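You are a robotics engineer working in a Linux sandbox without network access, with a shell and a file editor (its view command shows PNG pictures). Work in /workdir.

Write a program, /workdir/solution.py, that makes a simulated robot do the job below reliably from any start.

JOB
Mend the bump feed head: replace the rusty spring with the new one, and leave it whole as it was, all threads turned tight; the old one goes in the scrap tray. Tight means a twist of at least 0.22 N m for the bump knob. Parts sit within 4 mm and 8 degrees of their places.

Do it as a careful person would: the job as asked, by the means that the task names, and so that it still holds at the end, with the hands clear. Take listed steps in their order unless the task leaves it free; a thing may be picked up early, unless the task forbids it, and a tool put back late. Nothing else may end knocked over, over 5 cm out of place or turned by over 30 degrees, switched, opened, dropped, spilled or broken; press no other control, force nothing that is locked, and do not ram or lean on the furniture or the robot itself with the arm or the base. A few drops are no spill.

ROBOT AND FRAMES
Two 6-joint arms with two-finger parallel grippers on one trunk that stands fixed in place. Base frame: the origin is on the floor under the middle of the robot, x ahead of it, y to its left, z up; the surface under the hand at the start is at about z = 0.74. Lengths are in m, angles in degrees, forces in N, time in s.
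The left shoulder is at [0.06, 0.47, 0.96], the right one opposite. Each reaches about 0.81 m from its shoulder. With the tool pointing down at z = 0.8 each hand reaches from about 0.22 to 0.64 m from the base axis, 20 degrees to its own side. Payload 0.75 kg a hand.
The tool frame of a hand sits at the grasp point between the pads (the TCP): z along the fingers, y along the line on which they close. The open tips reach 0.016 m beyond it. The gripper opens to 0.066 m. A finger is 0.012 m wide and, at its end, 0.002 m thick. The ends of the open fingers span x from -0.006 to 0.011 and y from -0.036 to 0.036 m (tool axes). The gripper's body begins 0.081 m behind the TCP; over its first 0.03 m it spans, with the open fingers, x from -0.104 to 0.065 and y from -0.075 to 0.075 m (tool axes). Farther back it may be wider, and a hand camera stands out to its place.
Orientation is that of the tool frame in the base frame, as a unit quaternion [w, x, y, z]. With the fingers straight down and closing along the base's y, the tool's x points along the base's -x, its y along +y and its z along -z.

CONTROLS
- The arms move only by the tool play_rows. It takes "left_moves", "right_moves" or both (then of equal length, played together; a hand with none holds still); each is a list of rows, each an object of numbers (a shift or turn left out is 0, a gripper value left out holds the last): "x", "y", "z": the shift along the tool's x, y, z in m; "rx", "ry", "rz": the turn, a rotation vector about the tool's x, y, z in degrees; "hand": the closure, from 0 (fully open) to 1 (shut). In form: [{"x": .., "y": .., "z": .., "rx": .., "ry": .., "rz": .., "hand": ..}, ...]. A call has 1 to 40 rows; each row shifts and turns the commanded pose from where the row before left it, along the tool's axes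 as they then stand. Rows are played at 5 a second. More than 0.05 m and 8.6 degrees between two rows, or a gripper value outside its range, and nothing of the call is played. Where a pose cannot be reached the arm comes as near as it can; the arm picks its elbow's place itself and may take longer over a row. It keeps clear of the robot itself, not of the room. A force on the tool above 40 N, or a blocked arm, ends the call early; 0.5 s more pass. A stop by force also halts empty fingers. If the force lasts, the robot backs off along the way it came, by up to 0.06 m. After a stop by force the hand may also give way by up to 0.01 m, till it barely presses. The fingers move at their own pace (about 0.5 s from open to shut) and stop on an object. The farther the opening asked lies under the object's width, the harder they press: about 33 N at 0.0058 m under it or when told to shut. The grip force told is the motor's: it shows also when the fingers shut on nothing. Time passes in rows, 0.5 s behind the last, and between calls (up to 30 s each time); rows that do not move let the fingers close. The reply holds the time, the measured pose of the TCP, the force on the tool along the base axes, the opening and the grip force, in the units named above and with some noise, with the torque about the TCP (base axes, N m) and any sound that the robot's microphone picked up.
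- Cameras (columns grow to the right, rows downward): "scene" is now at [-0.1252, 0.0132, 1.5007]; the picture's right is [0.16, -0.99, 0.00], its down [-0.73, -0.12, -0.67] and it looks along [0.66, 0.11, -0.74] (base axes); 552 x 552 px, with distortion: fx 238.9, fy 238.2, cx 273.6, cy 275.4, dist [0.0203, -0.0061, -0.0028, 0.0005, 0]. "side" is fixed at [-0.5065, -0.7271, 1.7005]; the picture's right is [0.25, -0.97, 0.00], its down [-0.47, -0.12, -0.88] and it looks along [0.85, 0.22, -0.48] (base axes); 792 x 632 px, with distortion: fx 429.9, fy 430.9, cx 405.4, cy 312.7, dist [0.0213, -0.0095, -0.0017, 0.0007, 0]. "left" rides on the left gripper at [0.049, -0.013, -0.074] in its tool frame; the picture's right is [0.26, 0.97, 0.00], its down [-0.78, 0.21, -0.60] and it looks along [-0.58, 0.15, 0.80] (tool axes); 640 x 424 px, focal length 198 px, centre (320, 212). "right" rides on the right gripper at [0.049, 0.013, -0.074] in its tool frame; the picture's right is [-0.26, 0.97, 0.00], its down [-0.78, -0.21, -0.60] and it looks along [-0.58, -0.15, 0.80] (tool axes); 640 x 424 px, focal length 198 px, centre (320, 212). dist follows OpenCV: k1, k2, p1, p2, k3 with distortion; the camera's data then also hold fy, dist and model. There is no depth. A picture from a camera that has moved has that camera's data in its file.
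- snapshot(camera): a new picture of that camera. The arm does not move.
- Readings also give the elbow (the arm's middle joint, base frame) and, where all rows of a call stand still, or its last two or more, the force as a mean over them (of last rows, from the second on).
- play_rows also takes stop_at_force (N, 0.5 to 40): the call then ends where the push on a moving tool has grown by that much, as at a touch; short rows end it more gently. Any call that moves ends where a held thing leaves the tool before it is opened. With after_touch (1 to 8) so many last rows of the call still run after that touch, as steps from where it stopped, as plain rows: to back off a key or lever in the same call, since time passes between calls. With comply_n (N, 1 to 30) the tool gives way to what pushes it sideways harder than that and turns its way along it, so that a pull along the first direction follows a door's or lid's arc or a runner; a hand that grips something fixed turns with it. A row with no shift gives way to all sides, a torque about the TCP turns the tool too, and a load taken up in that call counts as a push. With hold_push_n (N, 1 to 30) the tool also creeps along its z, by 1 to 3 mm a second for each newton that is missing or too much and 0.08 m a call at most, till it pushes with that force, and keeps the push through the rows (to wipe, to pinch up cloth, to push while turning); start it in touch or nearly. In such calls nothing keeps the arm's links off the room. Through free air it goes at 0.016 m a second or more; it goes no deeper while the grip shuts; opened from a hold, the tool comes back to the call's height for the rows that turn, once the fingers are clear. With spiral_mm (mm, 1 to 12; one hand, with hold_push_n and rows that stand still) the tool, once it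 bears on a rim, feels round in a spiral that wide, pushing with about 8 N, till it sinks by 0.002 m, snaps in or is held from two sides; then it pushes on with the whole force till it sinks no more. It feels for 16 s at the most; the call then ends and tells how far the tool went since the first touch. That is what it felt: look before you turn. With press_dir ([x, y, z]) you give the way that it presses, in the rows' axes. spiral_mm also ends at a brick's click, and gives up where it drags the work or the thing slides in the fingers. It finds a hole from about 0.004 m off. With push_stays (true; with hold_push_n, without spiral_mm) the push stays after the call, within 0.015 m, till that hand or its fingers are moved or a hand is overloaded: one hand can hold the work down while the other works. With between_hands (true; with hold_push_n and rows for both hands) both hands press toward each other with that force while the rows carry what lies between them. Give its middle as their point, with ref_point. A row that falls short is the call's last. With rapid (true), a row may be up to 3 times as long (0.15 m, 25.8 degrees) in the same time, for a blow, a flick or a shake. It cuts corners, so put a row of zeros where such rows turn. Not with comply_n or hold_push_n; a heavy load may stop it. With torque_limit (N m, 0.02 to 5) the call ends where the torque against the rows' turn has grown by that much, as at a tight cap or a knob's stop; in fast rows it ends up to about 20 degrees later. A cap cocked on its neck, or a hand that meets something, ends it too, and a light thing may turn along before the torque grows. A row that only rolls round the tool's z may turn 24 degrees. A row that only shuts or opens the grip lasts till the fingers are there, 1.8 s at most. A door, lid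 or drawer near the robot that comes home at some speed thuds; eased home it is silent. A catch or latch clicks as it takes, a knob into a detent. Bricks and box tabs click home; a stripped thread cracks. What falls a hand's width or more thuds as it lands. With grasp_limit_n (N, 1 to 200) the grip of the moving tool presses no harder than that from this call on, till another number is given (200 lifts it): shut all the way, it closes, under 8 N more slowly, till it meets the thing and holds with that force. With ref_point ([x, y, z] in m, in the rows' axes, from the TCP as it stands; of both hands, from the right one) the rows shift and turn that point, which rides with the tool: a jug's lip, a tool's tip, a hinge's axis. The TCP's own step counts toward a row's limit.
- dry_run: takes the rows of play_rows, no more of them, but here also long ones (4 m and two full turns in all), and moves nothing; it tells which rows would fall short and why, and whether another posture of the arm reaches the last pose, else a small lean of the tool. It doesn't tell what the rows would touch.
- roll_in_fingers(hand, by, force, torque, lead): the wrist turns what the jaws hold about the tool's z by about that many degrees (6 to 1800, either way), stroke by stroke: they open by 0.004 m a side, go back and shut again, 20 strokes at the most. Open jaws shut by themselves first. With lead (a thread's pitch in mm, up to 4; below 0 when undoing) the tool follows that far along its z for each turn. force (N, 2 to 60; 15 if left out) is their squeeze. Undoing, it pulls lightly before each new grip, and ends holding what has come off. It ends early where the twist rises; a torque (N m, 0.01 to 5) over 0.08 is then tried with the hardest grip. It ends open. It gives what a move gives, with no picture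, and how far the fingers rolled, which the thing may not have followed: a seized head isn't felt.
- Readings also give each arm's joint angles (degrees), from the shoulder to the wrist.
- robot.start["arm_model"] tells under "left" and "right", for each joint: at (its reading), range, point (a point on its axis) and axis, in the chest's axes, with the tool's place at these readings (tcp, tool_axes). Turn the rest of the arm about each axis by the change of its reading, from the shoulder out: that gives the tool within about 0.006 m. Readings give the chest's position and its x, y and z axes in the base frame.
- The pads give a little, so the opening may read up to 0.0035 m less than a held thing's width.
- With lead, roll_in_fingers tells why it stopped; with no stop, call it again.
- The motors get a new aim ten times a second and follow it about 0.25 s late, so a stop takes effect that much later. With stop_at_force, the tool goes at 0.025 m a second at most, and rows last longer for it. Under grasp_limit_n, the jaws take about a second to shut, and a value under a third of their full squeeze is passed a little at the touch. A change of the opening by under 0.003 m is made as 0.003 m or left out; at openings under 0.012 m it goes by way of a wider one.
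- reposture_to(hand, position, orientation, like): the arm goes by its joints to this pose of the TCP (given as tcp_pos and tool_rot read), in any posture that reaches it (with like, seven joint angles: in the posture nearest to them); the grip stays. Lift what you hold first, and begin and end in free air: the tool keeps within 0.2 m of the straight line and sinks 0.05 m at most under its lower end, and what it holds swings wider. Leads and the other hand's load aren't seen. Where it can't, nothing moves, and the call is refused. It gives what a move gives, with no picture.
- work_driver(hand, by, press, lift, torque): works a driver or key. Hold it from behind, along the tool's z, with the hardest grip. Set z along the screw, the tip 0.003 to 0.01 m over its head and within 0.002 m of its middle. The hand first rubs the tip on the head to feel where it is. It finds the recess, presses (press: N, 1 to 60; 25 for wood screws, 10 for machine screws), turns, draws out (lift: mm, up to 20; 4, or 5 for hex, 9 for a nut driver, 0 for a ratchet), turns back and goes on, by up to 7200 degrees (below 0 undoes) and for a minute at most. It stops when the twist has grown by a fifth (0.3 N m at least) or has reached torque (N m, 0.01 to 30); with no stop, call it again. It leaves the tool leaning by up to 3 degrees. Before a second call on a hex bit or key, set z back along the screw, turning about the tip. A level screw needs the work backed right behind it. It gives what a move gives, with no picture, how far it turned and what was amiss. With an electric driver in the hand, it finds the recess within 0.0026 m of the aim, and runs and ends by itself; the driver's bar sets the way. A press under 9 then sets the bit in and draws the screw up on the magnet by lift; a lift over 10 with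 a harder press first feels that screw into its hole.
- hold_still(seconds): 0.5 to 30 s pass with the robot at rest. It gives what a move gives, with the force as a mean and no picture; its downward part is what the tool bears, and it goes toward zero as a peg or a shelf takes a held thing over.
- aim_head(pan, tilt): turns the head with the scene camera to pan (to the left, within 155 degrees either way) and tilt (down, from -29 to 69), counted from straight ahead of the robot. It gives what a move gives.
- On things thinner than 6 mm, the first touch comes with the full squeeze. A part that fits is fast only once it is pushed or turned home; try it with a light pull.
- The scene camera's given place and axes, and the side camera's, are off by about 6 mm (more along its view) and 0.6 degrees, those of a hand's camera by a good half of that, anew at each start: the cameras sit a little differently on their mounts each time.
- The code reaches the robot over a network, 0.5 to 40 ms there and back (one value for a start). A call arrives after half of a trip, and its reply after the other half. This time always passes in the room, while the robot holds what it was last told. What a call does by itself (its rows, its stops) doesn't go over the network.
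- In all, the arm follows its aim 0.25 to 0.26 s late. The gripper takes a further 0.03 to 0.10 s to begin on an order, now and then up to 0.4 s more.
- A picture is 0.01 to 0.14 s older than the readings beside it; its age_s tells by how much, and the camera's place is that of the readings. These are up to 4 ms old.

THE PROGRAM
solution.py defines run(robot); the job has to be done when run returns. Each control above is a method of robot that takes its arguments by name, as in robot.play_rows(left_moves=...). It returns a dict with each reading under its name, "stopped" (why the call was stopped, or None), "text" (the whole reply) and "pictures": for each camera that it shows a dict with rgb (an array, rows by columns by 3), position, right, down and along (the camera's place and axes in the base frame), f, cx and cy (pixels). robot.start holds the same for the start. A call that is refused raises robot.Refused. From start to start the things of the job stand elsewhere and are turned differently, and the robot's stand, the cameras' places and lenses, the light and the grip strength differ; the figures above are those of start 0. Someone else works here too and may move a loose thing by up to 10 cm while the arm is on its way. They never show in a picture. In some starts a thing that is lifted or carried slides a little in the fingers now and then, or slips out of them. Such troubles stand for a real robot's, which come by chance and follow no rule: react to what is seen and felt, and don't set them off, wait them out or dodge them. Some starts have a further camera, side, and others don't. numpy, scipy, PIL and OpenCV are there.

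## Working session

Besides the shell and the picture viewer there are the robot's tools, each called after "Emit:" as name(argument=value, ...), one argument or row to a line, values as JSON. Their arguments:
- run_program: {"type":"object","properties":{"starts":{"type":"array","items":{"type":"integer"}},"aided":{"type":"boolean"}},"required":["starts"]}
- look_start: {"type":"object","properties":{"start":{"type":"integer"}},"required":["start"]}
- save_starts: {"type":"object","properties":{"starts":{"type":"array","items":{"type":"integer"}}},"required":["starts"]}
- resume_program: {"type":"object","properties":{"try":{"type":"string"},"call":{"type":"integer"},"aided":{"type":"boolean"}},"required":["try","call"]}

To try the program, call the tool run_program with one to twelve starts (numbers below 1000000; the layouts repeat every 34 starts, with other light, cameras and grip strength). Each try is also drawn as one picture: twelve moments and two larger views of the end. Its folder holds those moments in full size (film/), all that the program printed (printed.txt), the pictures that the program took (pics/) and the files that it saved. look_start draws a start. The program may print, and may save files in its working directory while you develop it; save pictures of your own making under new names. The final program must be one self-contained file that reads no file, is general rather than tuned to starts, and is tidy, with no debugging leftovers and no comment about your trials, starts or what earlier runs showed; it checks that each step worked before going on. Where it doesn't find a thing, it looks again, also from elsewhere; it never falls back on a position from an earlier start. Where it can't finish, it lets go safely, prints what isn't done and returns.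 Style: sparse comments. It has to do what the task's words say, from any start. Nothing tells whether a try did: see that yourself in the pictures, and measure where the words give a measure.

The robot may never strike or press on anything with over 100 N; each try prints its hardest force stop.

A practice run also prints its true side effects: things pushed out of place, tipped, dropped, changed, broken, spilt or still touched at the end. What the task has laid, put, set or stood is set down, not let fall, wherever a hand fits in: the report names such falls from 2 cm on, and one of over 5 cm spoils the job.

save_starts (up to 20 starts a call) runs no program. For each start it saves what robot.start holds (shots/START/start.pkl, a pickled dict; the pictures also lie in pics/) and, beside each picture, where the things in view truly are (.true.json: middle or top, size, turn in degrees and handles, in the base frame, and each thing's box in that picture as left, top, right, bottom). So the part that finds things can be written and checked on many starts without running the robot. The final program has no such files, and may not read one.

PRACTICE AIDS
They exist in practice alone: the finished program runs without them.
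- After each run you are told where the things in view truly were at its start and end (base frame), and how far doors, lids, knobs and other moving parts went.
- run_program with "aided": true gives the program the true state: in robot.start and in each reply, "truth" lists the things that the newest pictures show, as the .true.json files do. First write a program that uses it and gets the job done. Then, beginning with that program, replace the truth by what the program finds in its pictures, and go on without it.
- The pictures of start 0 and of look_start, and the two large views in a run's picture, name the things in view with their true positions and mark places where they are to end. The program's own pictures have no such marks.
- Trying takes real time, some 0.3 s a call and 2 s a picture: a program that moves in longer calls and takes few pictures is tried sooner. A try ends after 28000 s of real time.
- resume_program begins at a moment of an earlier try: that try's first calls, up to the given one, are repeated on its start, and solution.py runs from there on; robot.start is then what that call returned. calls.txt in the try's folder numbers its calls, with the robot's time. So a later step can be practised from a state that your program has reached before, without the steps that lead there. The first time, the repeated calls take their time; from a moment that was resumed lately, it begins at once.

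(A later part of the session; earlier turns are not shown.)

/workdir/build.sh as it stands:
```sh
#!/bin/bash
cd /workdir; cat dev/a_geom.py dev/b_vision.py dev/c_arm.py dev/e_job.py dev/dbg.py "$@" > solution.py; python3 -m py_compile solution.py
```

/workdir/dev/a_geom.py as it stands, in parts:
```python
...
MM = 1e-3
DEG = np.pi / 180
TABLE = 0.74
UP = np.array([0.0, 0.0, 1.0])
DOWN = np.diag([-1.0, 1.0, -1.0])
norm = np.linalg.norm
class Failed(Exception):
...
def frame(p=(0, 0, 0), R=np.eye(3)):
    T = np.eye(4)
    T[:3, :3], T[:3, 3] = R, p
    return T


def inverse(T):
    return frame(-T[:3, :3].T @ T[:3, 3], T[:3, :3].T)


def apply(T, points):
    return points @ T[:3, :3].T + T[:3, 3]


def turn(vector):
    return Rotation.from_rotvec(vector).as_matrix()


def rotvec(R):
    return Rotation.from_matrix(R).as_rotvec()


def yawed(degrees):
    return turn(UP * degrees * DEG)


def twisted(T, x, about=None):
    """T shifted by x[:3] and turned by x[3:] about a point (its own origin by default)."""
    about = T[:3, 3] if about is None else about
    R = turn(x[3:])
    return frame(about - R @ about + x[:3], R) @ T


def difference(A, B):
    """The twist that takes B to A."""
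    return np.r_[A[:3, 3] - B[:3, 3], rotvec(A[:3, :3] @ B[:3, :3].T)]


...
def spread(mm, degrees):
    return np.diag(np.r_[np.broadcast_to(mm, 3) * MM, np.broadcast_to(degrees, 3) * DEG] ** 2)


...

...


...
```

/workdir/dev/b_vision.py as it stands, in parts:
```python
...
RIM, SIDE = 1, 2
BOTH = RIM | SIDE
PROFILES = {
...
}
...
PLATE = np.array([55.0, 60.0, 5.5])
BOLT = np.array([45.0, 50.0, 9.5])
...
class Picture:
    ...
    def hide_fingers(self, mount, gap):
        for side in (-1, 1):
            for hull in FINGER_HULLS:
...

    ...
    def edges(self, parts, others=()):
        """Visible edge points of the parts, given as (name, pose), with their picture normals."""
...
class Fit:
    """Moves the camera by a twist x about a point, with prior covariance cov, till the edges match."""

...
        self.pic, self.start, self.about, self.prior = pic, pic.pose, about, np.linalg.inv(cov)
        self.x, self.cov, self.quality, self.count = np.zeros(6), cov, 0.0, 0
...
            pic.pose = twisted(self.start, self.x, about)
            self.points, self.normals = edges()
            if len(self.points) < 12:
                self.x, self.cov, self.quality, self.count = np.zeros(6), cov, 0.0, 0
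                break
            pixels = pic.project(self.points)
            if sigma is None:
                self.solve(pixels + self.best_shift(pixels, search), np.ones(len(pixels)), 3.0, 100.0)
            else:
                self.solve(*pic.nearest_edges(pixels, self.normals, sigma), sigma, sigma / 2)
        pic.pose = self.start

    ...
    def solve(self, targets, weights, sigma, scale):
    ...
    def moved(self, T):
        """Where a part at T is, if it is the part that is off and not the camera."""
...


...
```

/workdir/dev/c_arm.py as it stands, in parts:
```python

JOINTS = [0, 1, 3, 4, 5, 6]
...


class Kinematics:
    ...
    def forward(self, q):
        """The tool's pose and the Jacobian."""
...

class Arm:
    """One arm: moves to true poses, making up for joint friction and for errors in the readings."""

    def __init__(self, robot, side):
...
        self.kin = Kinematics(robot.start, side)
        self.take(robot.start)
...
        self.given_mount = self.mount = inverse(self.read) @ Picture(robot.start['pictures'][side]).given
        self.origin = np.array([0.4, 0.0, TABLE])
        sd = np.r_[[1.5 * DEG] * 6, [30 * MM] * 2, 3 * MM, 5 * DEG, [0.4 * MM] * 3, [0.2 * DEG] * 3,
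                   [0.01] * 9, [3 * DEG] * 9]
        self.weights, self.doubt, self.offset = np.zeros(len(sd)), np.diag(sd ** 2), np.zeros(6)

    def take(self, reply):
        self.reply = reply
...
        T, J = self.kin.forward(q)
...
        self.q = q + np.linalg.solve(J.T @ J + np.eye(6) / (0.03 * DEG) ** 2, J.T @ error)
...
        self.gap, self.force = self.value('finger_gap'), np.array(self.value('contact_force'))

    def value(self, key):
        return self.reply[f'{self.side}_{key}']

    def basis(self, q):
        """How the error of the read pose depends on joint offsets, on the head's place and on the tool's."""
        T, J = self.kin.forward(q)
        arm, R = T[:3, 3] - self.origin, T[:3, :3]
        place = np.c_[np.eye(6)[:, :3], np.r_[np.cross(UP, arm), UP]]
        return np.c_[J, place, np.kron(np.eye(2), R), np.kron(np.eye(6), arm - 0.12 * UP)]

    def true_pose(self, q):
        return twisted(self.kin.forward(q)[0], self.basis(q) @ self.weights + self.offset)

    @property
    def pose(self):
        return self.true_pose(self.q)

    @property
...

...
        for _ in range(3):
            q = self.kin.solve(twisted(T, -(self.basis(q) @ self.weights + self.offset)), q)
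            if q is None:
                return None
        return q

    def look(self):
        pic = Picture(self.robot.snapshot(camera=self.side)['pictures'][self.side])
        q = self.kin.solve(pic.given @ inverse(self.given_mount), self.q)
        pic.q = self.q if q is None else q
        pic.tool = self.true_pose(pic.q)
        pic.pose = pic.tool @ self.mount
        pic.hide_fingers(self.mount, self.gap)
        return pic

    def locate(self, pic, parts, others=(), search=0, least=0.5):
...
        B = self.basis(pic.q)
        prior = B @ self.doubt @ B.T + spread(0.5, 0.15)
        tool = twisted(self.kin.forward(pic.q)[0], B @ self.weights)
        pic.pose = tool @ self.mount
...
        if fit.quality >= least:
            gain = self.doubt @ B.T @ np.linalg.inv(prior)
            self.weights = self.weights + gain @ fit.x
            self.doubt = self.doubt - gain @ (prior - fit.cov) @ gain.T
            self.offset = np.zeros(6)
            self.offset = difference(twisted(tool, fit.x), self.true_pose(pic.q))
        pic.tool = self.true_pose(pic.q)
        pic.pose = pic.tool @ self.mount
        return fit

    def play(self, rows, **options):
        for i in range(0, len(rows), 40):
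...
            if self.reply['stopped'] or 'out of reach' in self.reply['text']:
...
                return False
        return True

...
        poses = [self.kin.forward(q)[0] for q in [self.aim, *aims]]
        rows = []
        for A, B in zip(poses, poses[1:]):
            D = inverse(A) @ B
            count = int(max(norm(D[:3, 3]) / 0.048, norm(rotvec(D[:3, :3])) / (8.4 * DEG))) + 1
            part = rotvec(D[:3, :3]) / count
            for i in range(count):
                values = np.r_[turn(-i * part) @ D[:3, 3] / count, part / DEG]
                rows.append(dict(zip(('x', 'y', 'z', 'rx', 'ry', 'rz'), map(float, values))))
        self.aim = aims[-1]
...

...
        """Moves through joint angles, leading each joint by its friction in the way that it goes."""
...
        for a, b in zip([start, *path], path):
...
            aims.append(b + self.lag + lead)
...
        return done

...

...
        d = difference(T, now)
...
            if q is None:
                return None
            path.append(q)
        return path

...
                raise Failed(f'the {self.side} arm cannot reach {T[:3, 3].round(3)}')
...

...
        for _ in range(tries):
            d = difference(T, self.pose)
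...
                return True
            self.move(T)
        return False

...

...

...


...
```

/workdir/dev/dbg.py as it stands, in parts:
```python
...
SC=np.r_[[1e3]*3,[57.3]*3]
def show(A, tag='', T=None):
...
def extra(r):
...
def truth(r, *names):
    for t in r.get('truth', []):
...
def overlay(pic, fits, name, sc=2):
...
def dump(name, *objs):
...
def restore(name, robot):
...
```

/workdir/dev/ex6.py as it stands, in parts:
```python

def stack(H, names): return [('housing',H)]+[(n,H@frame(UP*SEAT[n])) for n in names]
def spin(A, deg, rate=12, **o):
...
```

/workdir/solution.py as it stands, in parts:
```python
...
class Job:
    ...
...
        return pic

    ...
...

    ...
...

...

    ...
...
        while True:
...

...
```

```bash
cd /workdir
python3 - <<'EOF'
s=open('dev/b_vision.py').read()
a=s.index("PROFILES = {"); b=s.index("PLATE =")
s=s[:a]+'''PROFILES = {
    'housing': [(0, 30), (49.8, 30, BOTH), (49.8, 55), (54.2, 55), (54.2, 57.7, RIM), (49.7, 57.7), (49.7, 65.6, RIM),
                (46, 64, RIM), (46, 34, RIM), (7.5, 34, SIDE), (7.5, 85.9, RIM), (3.9, 89.5, SIDE), (3.9, 101.4, RIM),
                (0, 101.4)],
    'spring': [(9.8, 0), (12, 0, BOTH), (12, 25.7, RIM), (9.8, 25.7, RIM), (9.8, 0)],
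    'ring': [(8.1, 0, RIM), (15, 1, BOTH), (15, 8.8, RIM), (8.1, 8.8, RIM), (8.1, 0)],
    'spool': [(16, 0), (41, 0, RIM), (41, 2), (37, 2), (37, 22), (41, 22), (41, 24, RIM), (19.5, 24, BOTH),
              (19.5, 49.4, RIM), (8, 49.4, RIM), (8, 29), (16, 29), (16, 0)],
    'cover': [(54.5, 0, BOTH), (54.5, 11.3, RIM), (26.45, 11.3, BOTH), (26.45, 27, RIM), (20.7, 27, RIM), (20.7, 9)],
    'knob': [(0, 0), (23, 0, BOTH), (23, 15.6, RIM), (15, 20.5), (0, 23)],
}
PROFILES['old spring'] = PROFILES['spring']
'''+s[b:]
open('dev/b_vision.py','w').write(s)
s=open('dev/c_arm.py').read()
s=s[:s.index("class Arm:")]+'''class Arm:
    """One arm: moves to true poses, making up for joint friction and for errors in the readings."""

    def __init__(self, robot, side):
        self.robot, self.side = robot, side
        self.kin = Kinematics(robot.start, side)
        self.take(robot.start)
        self.aim = self.goal = self.q
        self.held = self.grip = None
        # Each joint stops short of its aim by a lag, plus a slack against the way that it moved.
        self.lag, self.slack = np.zeros(6), np.array([0.4, 0.8, 0.3, 0.15, 0.2, 0.6]) * DEG
        self.friction_doubt = np.array([np.diag([0.6 * DEG, 0.35 * s]) ** 2 for s in self.slack])
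        self.given_mount = self.mount = inverse(self.read) @ Picture(robot.start['pictures'][side]).given
        self.origin = np.array([0.4, 0.0, TABLE])
        sd = np.r_[[1.5 * DEG] * 6, [30 * MM] * 2, 3 * MM, 5 * DEG, [0.4 * MM] * 3, [0.2 * DEG] * 3,
                   [0.01] * 9, [3 * DEG] * 9]
        self.weights, self.doubt, self.offset = np.zeros(len(sd)), np.diag(sd ** 2), np.zeros(6)

    def take(self, reply):
        self.reply = reply
        q, place = np.array(self.value('joint angles'))[JOINTS] * DEG, np.array(self.value('tcp_pos'))
        T, J = self.kin.forward(q)
        J, error = J[:3] / (0.1 * MM), (place - T[:3, 3]) / (0.1 * MM)
        self.q = q + np.linalg.solve(J.T @ J + np.eye(6) / (0.03 * DEG) ** 2, J.T @ error)
        self.read = frame(place, self.kin.forward(self.q)[0][:3, :3])
        self.gap, self.force = self.value('finger_gap'), np.array(self.value('contact_force'))

    def value(self, key):
        return self.reply[f'{self.side}_{key}']

    def basis(self, q):
        """How the error of the read pose depends on joint offsets, on the head's place and on the tool's."""
        T, J = self.kin.forward(q)
        arm, R = T[:3, 3] - self.origin, T[:3, :3]
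        place = np.c_[np.eye(6)[:, :3], np.r_[np.cross(UP, arm), UP]]
        return np.c_[J, place, np.kron(np.eye(2), R), np.kron(np.eye(6), arm - 0.12 * UP)]

    def true_pose(self, q):
        return twisted(self.kin.forward(q)[0], self.basis(q) @ self.weights + self.offset)

    @property
    def pose(self):
        return self.true_pose(self.q)

    @property
    def shortfall(self):
        """How far the tool stands above where it was sent."""
        return self.pose[2, 3] - self.true_pose(self.goal)[2, 3]

    def joints_for(self, T, q):
        for _ in range(3):
            q = self.kin.solve(twisted(T, -(self.basis(q) @ self.weights + self.offset)), q)
            if q is None:
                return None
        return q

    def look(self):
        pic = Picture(self.robot.snapshot(camera=self.side)['pictures'][self.side])
        q = self.kin.solve(pic.given @ inverse(self.given_mount), self.q)
        pic.q = self.q if q is None else q
        pic.tool = self.true_pose(pic.q)
        pic.pose = pic.tool @ self.mount
        pic.hide_fingers(self.mount, self.gap)
        return pic

    def locate(self, pic, parts, others=(), search=0, least=0.5):
        """Corrects the arm's pose by a picture of fixed parts, which the others may hide."""
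        B = self.basis(pic.q)
        prior = B @ self.doubt @ B.T + spread(0.5, 0.15)
        tool = twisted(self.kin.forward(pic.q)[0], B @ self.weights)
        pic.pose = tool @ self.mount
        fit = Fit(pic, lambda: pic.edges(parts, others), tool[:3, 3], prior, search)
        if fit.quality >= least:
            gain = self.doubt @ B.T @ np.linalg.inv(prior)
            self.weights = self.weights + gain @ fit.x
            self.doubt = self.doubt - gain @ (prior - fit.cov) @ gain.T
            self.offset = np.zeros(6)
            self.offset = difference(twisted(tool, fit.x), self.true_pose(pic.q))
        pic.tool = self.true_pose(pic.q)
        pic.pose = pic.tool @ self.mount
        return fit

    def play(self, rows, **options):
        for i in range(0, len(rows), 40):
            self.take(self.robot.play_rows(**{self.side + '_moves': rows[i:i + 40]}, **options))
            if self.reply['stopped'] or 'out of reach' in self.reply['text']:
                self.aim = self.goal = self.q
                self.friction_doubt[:, 0, 0] += (0.3 * DEG) ** 2
                return False
        return True

    def drive(self, aims, **options):
        """Plays rows that take the command through these joint angles."""
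        poses = [self.kin.forward(q)[0] for q in [self.aim, *aims]]
        rows = []
        for A, B in zip(poses, poses[1:]):
            D = inverse(A) @ B
            count = int(max(norm(D[:3, 3]) / 0.048, norm(rotvec(D[:3, :3])) / (8.4 * DEG))) + 1
            part = rotvec(D[:3, :3]) / count
            for i in range(count):
                values = np.r_[turn(-i * part) @ D[:3, 3] / count, part / DEG]
                rows.append(dict(zip(('x', 'y', 'z', 'rx', 'ry', 'rz'), map(float, values))))
        self.aim = aims[-1]
        return self.play(rows, **options)

    def follow(self, path, free=True):
        """Moves through joint angles, leading each joint by its friction in the way that it goes."""
        start = self.q if free else self.goal
        lead, aims = (self.aim - start - self.lag).clip(-self.slack, self.slack), []
        for a, b in zip([start, *path], path):
            before, lead = lead, np.where(abs(b - a) > LEAST_MOVE, np.sign(b - a) * self.slack, lead)
            if abs(lead - before)[:5].max() > 0.7 * DEG:
                aims.append(a + self.lag + lead)
            aims.append(b + self.lag + lead)
        self.goal = path[-1]
        done = self.drive(aims)
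        if done and free:
            self.learn(start, lead)
        return done

    def learn(self, start, lead):
        drift = 0.04 * DEG + 0.02 * norm((self.q - start)[:5])
        for j, P in enumerate(self.friction_doubt):
            P[0, 0] += drift ** 2
            behind, h = self.aim[j] - self.q[j], np.array([1, np.sign(lead[j])])
            miss = behind - self.lag[j] - h[1] * self.slack[j]
            if abs(lead[j]) > 0.99 * self.slack[j] and (h[1] * (self.q - start)[j] > 0.2 * DEG or h[1] * miss > 0):
                gain = P @ h / (h @ P @ h + (0.17 * DEG) ** 2)
                self.lag[j] += gain[0] * miss
                self.slack[j] = max(self.slack[j] + gain[1] * miss, 0.03 * DEG)
                P -= np.outer(gain, h @ P)

    def line(self, T, q, step):
        """Joint angles along the straight line from q to T, slowing at its end, or None."""
        now, path = self.true_pose(q), []
        d = difference(T, now)
        rows = max(norm(d[:3]) / step, norm(d[3:]) / (7.5 * DEG))
        shares = list(np.linspace(0, 1, int(rows) + 2)[1:])
        if rows * step > 0.012:
            shares.insert(-1, 1 - 0.25 / len(shares))
        for share in shares:
            q = self.joints_for(twisted(now, d * share), q)
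            if q is None:
                return None
            path.append(q)
        return path

    def move(self, *poses, step=0.03, free=True):
        """Straight lines through the poses. A move that is not free starts from the last goal, as in a guide."""
        path = [self.q if free else self.goal]
        for T in poses:
            part = self.line(T, path[-1], step)
            if part is None:
                raise Failed(f'the {self.side} arm cannot reach {T[:3, 3].round(3)}')
            path += part
        return self.follow(path[1:], free)

    def settle(self, T, across=1.0, along=1.5, tries=5):
        for _ in range(tries):
            d = difference(T, self.pose)
            if norm(d[:2]) < across * MM and abs(d[2]) < along * MM and norm(d[3:5]) < 0.8 * DEG:
                return True
            self.move(T)
        return False

    def nudge(self, shift):
        """Shifts the command as it is, to press or pull on something that does not give."""
        aim = self.joints_for(frame(shift) @ self.true_pose(self.aim), self.aim)
        if aim is None:
            raise Failed(f'the {self.side} arm is at the end of its reach')
        self.goal = self.goal + aim - self.aim
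        return self.drive([aim])

    def spin(self, degrees, rate=23.0, first=(), **options):
        """Turns the last joint alone; positive is counter-clockwise from above."""
        count = int(abs(degrees) / rate) + 1
        change = np.eye(6)[5] * degrees * DEG
        self.aim, self.goal = self.aim + change, self.goal + change
        return self.play([*first] + [{'rz': -float(degrees) / count}] * count, **options)

    def set_gap(self, gap):
        self.play([hand_row(gap)])


def hand_row(gap):
    return {'hand': float(np.clip(1 - gap / OPEN, 0, 1))}
'''
s=s.replace("JOINTS = [0, 1, 3, 4, 5, 6]\n","JOINTS = [0, 1, 3, 4, 5, 6]\nLEAST_MOVE = np.array([0.025, 0.04, 0.05, 0.04, 0.04, 0.5]) * DEG\nOPEN = 0.066\n")
open('dev/c_arm.py','w').write(s)
s=open('dev/b_vision.py').read()
s=s.replace("def __init__(self, pic, edges, about, cov, search=0, sigmas=(3, 2, 1.5, 1, 1)):","def __init__(self, pic, edges, about, cov, search=0):")
s=s.replace("for sigma in ([None] if search else []) + list(sigmas):","for sigma in ([None, 6, 4] if search > 12 else [None] if search else []) + [3, 2, 1.5, 1, 1]:")
open('dev/b_vision.py','w').write(s)
s=open('dev/a_geom.py').read()
s+='''

def raised(T, mm):
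    return frame(UP * mm * MM) @ T


def heading(T):
    """The tool's yaw in degrees: 0 where its camera looks straight ahead."""
    return np.arctan2(-T[0, 1], T[1, 1]) / DEG
'''
open('dev/a_geom.py','w').write(s)
s=open('dev/dbg.py').read()
s=s[:s.index("def stack(H")]
open('dev/dbg.py','w').write(s)
EOF
cat > dev/e_job.py <<'EOF'


# For each part, in mm: the height of its foot in the head, of the TCP over its foot, and its width there.
SEAT = {'housing': 0, 'old spring': 34, 'spring': 34, 'ring': 60, 'spool': 40, 'cover': 58.3, 'knob': 89}
GRIP = {'old spring': 27, 'spring': 27, 'ring': 16.5, 'spool': 45, 'cover': 30, 'knob': 18.5}
WIDTH = {'old spring': 24, 'spring': 24, 'ring': 30, 'spool': 39, 'cover': 53, 'knob': 46}
STUD = 101.4
CLEAR = 113


class Job:
    def __init__(self, robot):
        self.robot = robot
        self.arms = [Arm(robot, side) for side in ('left', 'right')]
        self.main, self.other = self.arms
        self.head, self.stack, self.loose = None, ['old spring', 'ring', 'spool', 'cover', 'knob'], {}

    def seat(self, name):
        return raised(self.head, SEAT[name])

    def things(self, arm, but=()):
        known = [(name, self.seat(name)) for name in ['housing', *self.stack]] + list(self.loose.items())
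        if arm.held:
            known.append((arm.held, arm.pose @ arm.grip))
        return [(name, T) for name, T in known if name not in but]

    def look(self, arm, search=0):
        """Takes a picture, and corrects the arm's pose by what it shows of the head."""
        pic = arm.look()
        fixed = ['housing'] + [name for name in self.stack if name == 'cover']
        pic.fit = arm.locate(pic, [(name, self.seat(name)) for name in fixed], self.things(arm, fixed), search)
        return pic

    def fit(self, arm, pic, name, T, cov, search=0):
        others = self.things(arm, [name])
        fit = Fit(pic, lambda: pic.edges([(name, T)], others), apply(T, UP * 10 * MM), cov, search)
        DBG.append(fit)
        return fit.moved(T), fit.quality

    def check_grip(self, arm, pic):
        """Finds how the part lies in the fingers."""
        R = np.kron(np.eye(2), pic.tool[:3, :3])
        T, quality = self.fit(arm, pic, arm.held, pic.tool @ arm.grip, R @ spread([3, 1, 3], [1, 3, 1]) @ R.T, 5)
        if quality > 0.45:
            arm.grip = inverse(pic.tool) @ T
        print('  grip', arm.held, arm.grip[:3,3]*1e3, arm.grip[:2,2]*57.3, round(quality,2), 'head', round(pic.fit.quality,2), pic.fit.count, pic.fit.x*SC)
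        return quality > 0.45

    def grasp_pose(self, name, T, yaw):
        return frame(T[:3, 3] + UP * GRIP[name] * MM, yawed(yaw) @ DOWN) @ frame([-MM * (name != 'knob'), 0, 0])

    def carrying(self, arm, foot):
        """The tool's pose that stands the held part upright with its foot at this point."""
        part = arm.pose @ arm.grip
        axis = np.cross(part[:3, 2], UP)
        upright = turn(axis / (norm(axis) + 1e-12) * np.arctan2(norm(axis), part[2, 2]))
        return frame(foot, upright @ part[:3, :3]) @ inverse(arm.grip)

    def foot(self, arm):
        """The height of the held part's foot over the table, in mm."""
        return ((arm.pose @ arm.grip)[2, 3] - TABLE) / MM

    def travel(self, arm, T):
        below = max(16 * MM, arm.grip[2, 3]) if arm.held else 16 * MM
        z = TABLE + CLEAR * MM + below
        lifted = [frame([*P[:2, 3], max(z, P[2, 3])], P[:3, :3]) for P in (arm.pose, T)]
        arm.move(*lifted, T)

    def grasp(self, arm, name, T, yaw):
        arm.set_gap(min(OPEN, (WIDTH[name] + 18) * MM))
        goal = self.grasp_pose(name, T, yaw)
        arm.move(raised(goal, 10), goal, step=0.015)
        arm.settle(goal, 1.3, 1.5, 3)
        show(arm,'grasp '+name,goal)
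        arm.set_gap(0)
        arm.held, arm.grip = name, inverse(arm.pose) @ T
        arm.grip[1, 3] = 0
        self.loose.pop(name, None)
        if name in self.stack:
            self.stack.remove(name)
        show(arm,'shut',goal)

    def pick(self, arm, name, yaw):
        T = self.loose[name]
        self.travel(arm, raised(self.grasp_pose(name, T, yaw), 45))
        pic = self.look(arm)
        T, quality = self.fit(arm, pic, name, T, spread([8, 8, 2], 0.7), 20)
        print('  see', name, T[:3,3]*1e3, round(quality,2), 'head', round(pic.fit.quality,2), pic.fit.count, pic.fit.x*SC); shot(pic,'see_'+name)
        self.grasp(arm, name, T, yaw)
        arm.move(raised(arm.pose, 25), step=0.012)

    def lower(self, arm, height, limit=4.0, step=7.0):
        """Lowers the held part's foot to this height, step by step; stops where it meets something."""
        while True:
            goal = arm.true_pose(arm.goal)
            rest = ((goal @ arm.grip)[2, 3] - TABLE) / MM - height
            if arm.shortfall > limit * MM or rest < 0.3:
                return arm.shortfall <= limit * MM
            arm.move(raised(goal, -min(step, rest)), step=0.004, free=False)
            print('    lower', ((arm.pose@arm.grip)[:3,3]-self.head[:3,3])*1e3, 'short', round(arm.shortfall*1e3,1), arm.force, extra(arm.reply))

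    def release(self, arm):
        name, T = arm.held, arm.pose @ arm.grip
        arm.nudge(UP * max(0, arm.shortfall - MM))
        arm.set_gap(min(OPEN, (WIDTH[name] + 14) * MM))
        arm.held = None
        arm.move(raised(arm.pose, 35), step=0.015)
        return T

    def set_down(self, arm, spot):
        name = arm.held
        self.travel(arm, self.carrying(arm, [*spot, TABLE + 10 * MM]))
        self.lower(arm, -12, 3.5, 5)
        self.loose[name] = frame([*self.release(arm)[:2, 3], TABLE])

    def over_stud(self, arm):
        name = arm.held
        above = lambda mm: self.carrying(arm, self.head[:3, 3] + UP * mm * MM)
        self.travel(arm, above(STUD + 16))
        for height in (STUD + 9, STUD + 4):
            pic = self.look(arm)
            self.check_grip(arm, pic); shot(pic,'over_'+name)
            arm.move(above(height))
            show(arm,'over',above(height))
        return above
EOF
cat >> dev/dbg.py <<'EOF'
DBG=[]; NS=[0]
def shot(pic,tag):
    NS[0]+=1; overlay(pic,[f for f in [getattr(pic,'fit',None)]+DBG if f is not None and f.pic is pic],f"{NS[0]:02d}_{tag.replace(' ','_')}.png"); DBG.clear()
EOF
cat > dev/ex11.py <<'EOF'

def run(robot):
    L0,R0,H=restore('/workdir/runs/011_start0/state.pkl',robot)
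    J=Job.__new__(Job); J.robot=robot; J.arms=[L0,R0]; J.main,J.other=J.arms; L=L0
    for A in J.arms:
        A.goal=A.q; A.held=A.grip=None; A.slack=np.array([0.4, 0.8, 0.3, 0.15, 0.2, 0.6]) * DEG
        A.friction_doubt = np.array([np.diag([0.6 * DEG, 0.35 * s]) ** 2 for s in A.slack])
    J.head=H; J.stack=['old spring']
    J.loose={n:frame([x,y,TABLE]) for n,x,y in (('knob',.319,.178),('cover',.41,.249),('spool',.311,.298),('ring',.375,-.011),('spring',.308,.045))}
    at=lambda z,x=0,y=0,yaw=-45: frame(H[:3,3]+np.array([x,y,z])*MM,yawed(yaw)@DOWN)
    for T in (at(150,-20,20),at(125),at(150),at(125)):
        L.move(T); show(L,'go',T); pic=J.look(L)
    print(L.slack/DEG*10,L.lag/DEG*10)
    L.set_gap(.042); L.move(at(95)); pic=J.look(L); T,q=J.fit(L,pic,'old spring',J.seat('old spring'),spread([1.5,1.5,1],2)); print(T[:3,3]*1e3,q); shot(pic,'old')
    J.grasp(L,'old spring',J.seat('old spring'),-45)
    for k in range(3):
        T=raised(L.true_pose(L.goal),27); L.move(T,step=.008,free=False); show(L,'lift',T)
    pic=J.look(L); J.check_grip(L,pic); shot(pic,'old_held')
    J.set_down(L,(.28,-.03)); truth(robot.snapshot(camera='left'),'rusty')
    for name in ('spring','ring','spool','cover'):
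        J.pick(L,name,-45)
        above=J.over_stud(L)
        gate={'spring':94,'ring':94,'spool':74,'cover':84}[name]
        L.move(above(gate+6),step=.008); L.move(above(gate)); show(L,'gate',above(gate))
        pic=J.look(L); J.check_grip(L,pic); shot(pic,'gate_'+name)
        dump(f'state_{name}.pkl',J); print('CALL t',L.reply['t'])
        J.lower(L,SEAT[name]-8,5)
        truth(robot.snapshot(camera='left'),{'spring':'new'}.get(name,name),'ring')
        if J.foot(L)>SEAT[name]+3 or name=='cover': break
        J.release(L); J.stack.append(name)
    print(L.slack/DEG*10,L.lag/DEG*10)
    dump('state.pkl',J)
EOF
sed -i 's#dev/dbg.py "\$@"#dev/e_job.py dev/dbg.py "$@"#' build.sh; ./build.sh dev/ex11.py
```

```text
(no output)
```

Emit:
resume_program(
  try="011_start0",
  call=315,
  aided=true,
)

```text
start 0: the program ran to its end; ended at 435 s after 129 calls; force stops 0; side effects: th cover is still touched; picture: runs/013_start0/film.png
truly, at the start (base frame, m): new spring middle [0.308, 0.045, 0.753], turned 14.0 degrees; head cover middle [0.42, 0.08, 0.812], turned -90.0 degrees; bump knob middle [0.42, 0.08, 0.841], turned -90.0 degrees; scrap tray top [0.44, -0.17, 0.744], turned -90.0 degrees; scrap tray middle [0.44, -0.17, 0.751], turned -90.0 degrees; leaflet middle [0.634, 0.032, 0.873], turned -99.0 degrees
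truly, at the end (base frame, m): new spring middle [0.419, 0.079, 0.787], turned 13.0 degrees; thrust ring middle [0.42, 0.079, 0.804], turned -85.0 degrees; wound spool middle [0.419, 0.08, 0.805], turned -90.0 degrees; head cover middle [0.42, 0.08, 0.813], turned -91.0 degrees; bump knob middle [0.319, 0.178, 0.751], turned -61.0 degrees; rusty spring middle [0.282, -0.032, 0.753], turned -89.0 degrees; scrap tray top [0.44, -0.17, 0.744], turned -90.0 degrees; leaflet middle [0.634, 0.032, 0.873], turned -99.0 degrees; scrap tray middle [0.44, -0.17, 0.751], turned -90.0 degrees
 -0.2  2.8] Tz -0.06 gap 37.3 12  
gate l t403 p [420.   79.2 118.4] err [-0.6 -0.3 -0.1 -0.   0.1] F [-0.7  1.2  2.4] Tz -0.06 gap 37.3 12  
  grip spool [ 0.9 -0.3 44.4] [-0.2  0.4] 0.88 head 0.69 183 [-0.  -0.2 -0.3  0.   0.1 -0. ]
CALL t 403.1
    lower [-1.1  0.  67.1] short 0.1 [ 1.1 -1.3  2.1] 
    lower [-1.3  0.1 60.3] short 0.4 [ 1.5 -0.1  2.9] 
    lower [-0.9 -0.1 54. ] short 1.0 [ 1.2 -0.8  1.8] 
    lower [-1.   0.3 47.2] short 1.2 [ 1.9 -1.1  2.8] 
    lower [-0.8  0.3 40.2] short 1.2 [ 2.  -1.1  2.4] 
    lower [-0.4 -0.4 39.7] short 7.7 [-0.6  0.9 11.1] 
   truth new spring [0.419, 0.079, 0.787] [0.024, 0.024, 0.026] 13.0 0 [0.774, 0.8]
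   truth thrust ring [0.42, 0.079, 0.805] [0.03, 0.03, 0.009] -85.0 0 [0.8, 0.809]
   truth wound spool [0.42, 0.08, 0.805] [0.082, 0.082, 0.05] -90.0 0 [0.78, 0.83]
   truth rusty spring [0.282, -0.032, 0.753] [0.024, 0.024, 0.026] -89.0 0 [0.74, 0.766]
  see cover [411.  249.8 740.1] 0.8 head 0.83 40 [-0.3  0.1  0.   0.1 -0.1 -0. ]
grasp cover l t419 p [411.  249.8  29.1] err [-0.7  0.7 -1.1  0.3  0. ] F [-3.9  2.4  0.4] Tz 0.04 gap 66.0 0  
shut l t420 p [411.6 248.8  29.4] err [-0.1 -0.3 -0.7 -0.1  0. ] F [-1.8  0.7  2.6] Tz -0.08 gap 51.1 14  
  grip cover [ 0.7  0.1 30. ] [0.1 0.1] 0.66 head 0.86 100 [ 0.  -0.  -0.1  0.   0.   0. ]
over l t426 p [422.5  78.4 143. ] err [ 2.1 -1.   2.7 -0.4 -0.4] F [  9.7 -10.4  -1.5] Tz -0.12 gap 50.8 15  
  grip cover [ 0.7  0.1 30. ] [0.3 0.1] 0.65 head 0.96 99 [ 0.2 -0.4 -0.2  0.  -0.  -0. ]
over l t427 p [420.   79.4 135.2] err [-0.5  0.  -0.2  0.1 -0.1] F [1.4 1.3 0.9] Tz -0.1 gap 50.8 14  
gate l t430 p [419.8  80.2 113.4] err [-0.7  0.9 -0.6  0.2  0.4] F [ 0.4 -1.1  2.1] Tz 0.04 gap 51.3 15  
  grip cover [ 0.9  0.1 29.7] [ 0.1 -0.2] 0.83 head 0.72 71 [ 0.1 -0.1  0.1  0.   0.  -0. ]
CALL t 429.5
    lower [-1.6  1.1 76.3] short -1.3 [-2.2  3.6  1.6] 
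    lower [-1.3  0.6 71.4] short 0.8 [ 2.2 -0.5  2.1] 
    lower [-1.3  0.6 64.4] short 0.8 [ 2.  -0.1  3.3] 
    lower [-0.2  0.7 60.3] short 3.7 [1.3 0.3 4.7] 
    lower [ 0.6 -0.3 58.7] short 8.4 [ 1.3  0.2 11.5] 
   truth new spring [0.419, 0.079, 0.787] [0.024, 0.024, 0.026] 13.0 0 [0.774, 0.8]
   truth thrust ring [0.42, 0.079, 0.804] [0.03, 0.03, 0.009] -85.0 0 [0.8, 0.809]
   truth head cover [0.42, 0.08, 0.813] [0.109, 0.109, 0.027] -91.0 0 [0.799, 0.826]
   truth rusty spring [0.282, -0.032, 0.753] [0.024, 0.024, 0.026] -89.0 0 [0.74, 0.766]
[4.  9.5 3.5 1.5 0.3 3. ] [ -9.3 -16.2  36.8  -1.2 -31.5  -0.2]
```

```bash
cd /workdir; head -75 runs/013*/printed.txt | cut -c1-170; ls runs/013*
```

```text
go l t305 p [402.9  97.  149.3] err [ 2.9 -3.  -0.7 -0.1 -0.2] F [ 7.8 -8.8 -1.1] Tz 0.0 gap 66.0 0  
go l t306 p [418.1  80.7 121.7] err [-1.9  0.7 -3.3  0.5  0.3] F [-8.5  7.9 -0.6] Tz 0.09 gap 66.0 0  
go l t307 p [419.8  78.8 149.5] err [-0.2 -1.2 -0.5 -0.1  0.2] F [-0.5 -0.6 -5.1] Tz -0.05 gap 66.0 0  
go l t308 p [421.8  80.1 126.5] err [ 1.8  0.1  1.5 -0.6 -0.3] F [ 0.7 -1.3  2.9] Tz 0.08 gap 66.0 0  
[4.1 9.5 2.9 1.6 1.3 6. ] [-10.8 -10.8  25.6   0.2 -21.6   0.8]
[421.1  79.7 773.5] 0.8047326
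grasp old spring l t313 p [419.5  79.6  61.5] err [-1.3  0.3  0.5 -0.2  0. ] F [ 1.1 -0.8  2.4] Tz -0.03 gap 42.1 0  
shut l t315 p [419.2  80.8  59.1] err [-1.5  1.5 -1.9  0.1  0.1] F [ 0.8 -0.1  4.5] Tz -0.08 gap 23.0 13  
lift l t317 p [419.8  79.9  86.9] err [-1.   0.6 -1.1  0.5  0.4] F [-1.   2.3 -4.1] Tz 0.02 gap 23.0 12  
lift l t318 p [421.   78.3 114.5] err [ 0.3 -1.  -0.5  0.3  0.2] F [ 1.  -0.5 -4.2] Tz -0.12 gap 23.0 12  
lift l t320 p [420.9  78.3 141.7] err [ 0.2 -0.9 -0.3  0.2  0.1] F [ 0.2 -0.2 -5.7] Tz -0.04 gap 23.0 12  
  grip old spring [-1.4  0.2 24.5] [ 0.9 -0.2] 0.71 head 0.77 378 [ 0.2 -0.2 -0.8  0.   0.  -0. ]
    lower [-137.9 -109.3    5.2] short 0.2 [ 0.4 -1.8  2.3] 
    lower [-138.  -109.     0.1] short 0.1 [ 0.7 -2.8  5.1] 
    lower [-137.5 -110.2    0.1] short 5.1 [0.3 0.4 8.4] 
   truth rusty spring [0.282, -0.032, 0.753] [0.024, 0.024, 0.026] -89.0 0 [0.74, 0.766]
  see spring [307.9  44.1 738.7] 0.59 head 0.76 131 [-0.8 -1.   0.6  0.1  0.1 -0. ]
grasp spring l t336 p [307.8  43.4  24.7] err [-0.8  0.  -1.1 -0.3  0.4] F [-2.3  2.6  1.6] Tz -0.03 gap 42.1 0  
shut l t338 p [308.1  44.2  24.1] err [-0.5  0.8 -1.7  0.1  0.5] F [-3.8  5.7  2.9] Tz -0.1 gap 23.7 12  
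  grip spring [ 0.4  0.4 23.5] [ 0.3 -0.1] 0.74 head 0.81 348 [ 0.  -0.1 -0.7  0.   0.1 -0. ]
over l t343 p [421.3  76.9 138.4] err [ 1.2 -2.5  4.5 -0.4 -0.4] F [10.1 -9.9 -0.3] Tz -0.03 gap 23.7 13  
  grip spring [ 0.6  0.3 23.4] [-0. -0.] 0.71 head 0.8 364 [ 0.1 -0.  -0.5  0.   0.   0. ]
over l t344 p [419.7  79.4 127.7] err [-0.5 -0.  -1.2 -0.2 -0.2] F [ 2.4 -0.9  2.1] Tz 0.0 gap 23.7 12  
gate l t346 p [420.7  80.  116.7] err [ 0.5  0.7 -0.7  0.1 -0.1] F [ 1.4 -1.3  3.1] Tz -0.09 gap 23.7 12  
  grip spring [ 0.6  0.3 23.7] [-0.5  0.1] 0.72 head 0.77 308 [ 0.3 -0.2 -0.5 -0.   0.1 -0. ]
CALL t 345.9
    lower [-0.1  0.6 86.3] short -0.4 [-0.1  1.3  3.5] 
    lower [-0.2  0.7 80.5] short 0.8 [ 1.7 -1.   2.4] 
    lower [-0.   0.5 73.9] short 1.2 [1.  0.2 2.4] 
    lower [-0.4  0.6 65.9] short 0.1 [-0.2  0.4  3. ] 
    lower [-0.5  0.7 59.6] short 0.8 [1.2 0.2 3.4] 
    lower [-0.   0.3 52.8] short 1.1 [0.6 0.2 2.3] 
    lower [-0.7  0.6 45.9] short 1.2 [1.1 0.2 2.5] 
    lower [-0.4  0.3 39. ] short 1.3 [ 1.  -0.5  4.5] 
    lower [-0.6  0.2 33.6] short 2.8 [0.5 0.9 4.9] 
    lower [ 0.1 -0.6 32.9] short 6.9 [ 1.1 -0.8  9.6] 
   truth new spring [0.419, 0.08, 0.787] [0.024, 0.024, 0.026] 14.0 0 [0.774, 0.8]
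   truth thrust ring [0.375, -0.011, 0.744] [0.03, 0.03, 0.009] -84.0 0 [0.74, 0.749]
   truth rusty spring [0.282, -0.032, 0.753] [0.024, 0.024, 0.026] -89.0 0 [0.74, 0.766]
  see ring [374.9 -10.7 741. ] 0.79 head 0.76 195 [ 0.3  0.  -0.3 -0.1  0.2 -0. ]
grasp ring l t366 p [373.8 -15.7  18.8] err [-1.8 -4.2  1.3 -0.7 -0.4] F [-1.4 -4.6  4.3] Tz 0.17 gap 47.1 0  
shut l t368 p [381.  -10.2  17.3] err [ 5.4  1.3 -0.2 -0.4 -0.5] F [-1.9  1.3  4.1] Tz 0.01 gap 28.5 16  
  grip ring [ 4.6 -0.3 15.6] [-0.9 -0.1] 0.68 head 0.77 363 [ 0.3 -0.  -0.6  0.   0.1  0. ]
over l t374 p [421.7  76.3 127.2] err [-1.6 -1.   1.1 -0.2 -0.1] F [ 10.6 -10.1  -1.7] Tz -0.1 gap 28.5 16  
  grip ring [ 4.4 -0.3 16. ] [-0.2  0. ] 0.62 head 0.79 340 [ 0.2  0.2 -0.4  0.1  0.1 -0. ]
over l t374 p [422.7  79.8 117.3] err [-0.7  2.6 -4.2  0.2  0.4] F [-9.1  7.9 -0.3] Tz 0.08 gap 28.5 16  
gate l t376 p [421.5  78.6 107.6] err [-1.8  1.4 -2.4  0.3  0.1] F [-3.4  4.9  1.5] Tz -0.08 gap 28.5 16  
  grip ring [ 4.4 -0.3 16.2] [0.7 0.2] 0.67 head 0.77 329 [ 0.5 -0.4  0.1 -0.   0.  -0. ]
CALL t 376.4
    lower [-1.4  0.6 86.6] short -0.8 [-3.4  4.3  2.7] 
    lower [-0.3 -0.4 80.8] short 0.4 [0.9 0.5 2.6] 
    lower [-0.2 -0.5 74.5] short 1.2 [ 0.9 -0.7  3.2] 
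    lower [-0.5 -0.5 67.2] short 0.8 [2.  0.3 3.2] 
    lower [-0.3 -0.6 61.1] short 1.8 [ 5.3 -4.3  8. ] 
    lower [ 0.2 -0.8 61. ] short 8.6 [ 1.8  2.1 13. ] 
   truth new spring [0.419, 0.079, 0.787] [0.024, 0.024, 0.026] 13.0 0 [0.774, 0.8]
   truth thrust ring [0.42, 0.079, 0.805] [0.03, 0.03, 0.009] -85.0 0 [0.8, 0.809]
   truth rusty spring [0.282, -0.032, 0.753] [0.024, 0.024, 0.026] -89.0 0 [0.74, 0.766]
  see spool [310.9 298.6 741.1] 0.72 head 0.78 166 [-0.6  0.5 -0.2  0.5  0.   0. ]
grasp spool l t392 p [310.5 298.6  44.9] err [-1.1  0.6 -1.2 -0.   0.2] F [-5.   2.6  1.9] Tz 0.05 gap 56.6 0  
shut l t394 p [311.8 298.6  45.1] err [ 0.2  0.7 -0.9  0.1  0. ] F [-3.4  2.6  4. ] Tz 0.01 gap 37.3 12  
  grip spool [ 0.9 -0.3 44.5] [-0.2  0.3] 0.87 head 0.73 198 [ 0.1 -0.1 -0.3  0.   0.1 -0. ]
over l t400 p [421.5  78.3 158.8] err [ 1.  -1.2  3.9 -0.5 -0.1] F [ 10.2 -11.   -1. ] Tz -0.12 gap 37.3 13  
  grip spool [ 0.8 -0.2 44.5] [-0.2  0.3] 0.88 head 0.67 187 [ 0.4 -0.3 -0.2  0.   0.   0. ]
over l t401 p [420.   79.3 149.4] err [-0.5 -0.2 -0.5 -0.3 -0.2] F [ 1.7 -0.2  2.8] Tz -0.06 gap 37.3 12  
gate l t403 p [420.   79.2 118.4] err [-0.6 -0.3 -0.1 -0.   0.1] F [-0.7  1.2  2.4] Tz -0.06 gap 37.3 12  
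  grip spool [ 0.9 -0.3 44.4] [-0.2  0.4] 0.88 head 0.69 183 [-0.  -0.2 -0.3  0.   0.1 -0. ]
CALL t 403.1
    lower [-1.1  0.  67.1] short 0.1 [ 1.1 -1.3  2.1] 
    lower [-1.3  0.1 60.3] short 0.4 [ 1.5 -0.1  2.9] 
    lower [-0.9 -0.1 54. ] short 1.0 [ 1.2 -0.8  1.8] 
    lower [-1.   0.3 47.2] short 1.2 [ 1.9 -1.1  2.8] 
    lower [-0.8  0.3 40.2] short 1.2 [ 2.  -1.1  2.4] 
    lower [-0.4 -0.4 39.7] short 7.7 [-0.6  0.9 11.1] 
   truth new spring [0.419, 0.079, 0.787] [0.024, 0.024, 0.026] 13.0 0 [0.774, 0.8]
01_old.png
02_old_held.png
03_see_spring.png
04_over_spring.png
05_over_spring.png
06_gate_spring.png
07_see_ring.png
08_over_ring.png
09_over_ring.png
10_gate_ring.png
11_see_spool.png
12_over_spool.png
13_over_spool.png
14_gate_spool.png
15_see_cover.png
16_over_cover.png
17_over_cover.png
18_gate_cover.png
calls.txt
film
film.png
pics
printed.txt
solution.py
state.pkl
state_cover.pkl
state_ring.pkl
state_spool.pkl
state_spring.pkl
```

```bash
cd /workdir && tail -1 runs/013*/calls.txt
cat > dev/ex12.py <<'EOF'

def run(robot):
    J,=restore('/workdir/runs/013_start0/state.pkl',robot); L=J.main; H=J.head
    L.play([hand_row(0)],grasp_limit_n=200); show(L,'regrip')
    for k in range(7):
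        L.nudge(-3*MM*UP); show(L,'press')
        if 'click' in L.reply['text']: break
    truth(robot.snapshot(camera='left'),'cover')
    J.release(L); J.stack.append('cover')
    J.pick(L,'knob',-45)
    above=J.over_stud(L)
    L.spin(160-L.q[5]/DEG)
    for h in (STUD+4,STUD+2):
        pic=J.look(L); J.check_grip(L,pic); shot(pic,'over_knob'); L.move(above(h)); show(L,'over',above(h))
    J.lower(L,90,4,3); truth(robot.snapshot(camera='left'),'knob')
    dump('state_on.pkl',J); print('CALL t',L.reply['t'])
    for stroke in range(10):
        for k in range(1 if J.foot(L)>91 else 16):
            ok=L.spin(-320 if J.foot(L)>91 and k==0 else -20,23 if J.foot(L)>91 and k==0 else 3,torque_limit=0.15); print('   ',round(J.foot(L),2),round(L.q[5]/DEG,1),L.value('ft_torque')[2],extra(L.reply),(L.reply['stopped'] or '')[:150])
            if not ok or L.q[5]<-145*DEG: break
        truth(robot.snapshot(camera='left'),'knob')
        if not ok: break
        z=J.foot(L); L.nudge(UP*max(0,L.shortfall-MM))
        L.spin(160-L.q[5]/DEG,first=[hand_row(.06)])
        T=J.grasp_pose('knob',raised(H,z),heading(L.pose)); L.settle(T,1,1.5,3); L.set_gap(0); L.grip[2,3]=L.pose[2,3]-TABLE-z*MM; show(L,'shut',T)
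    dump('state_tight.pkl',J); print('CALL t',L.reply['t'])
    for k in range(25):
        L.spin(-2,2); print(round(L.aim[5]/DEG,1),round(L.q[5]/DEG,1),L.value('ft_torque')[2],extra(L.reply),end=' | ')
        if L.value('ft_torque')[2]>.6: break
    truth(robot.snapshot(camera='left'),'knob')
    dump('state.pkl',J)
EOF
./build.sh dev/ex12.py
```

```text
444 434.7 s snapshot
```

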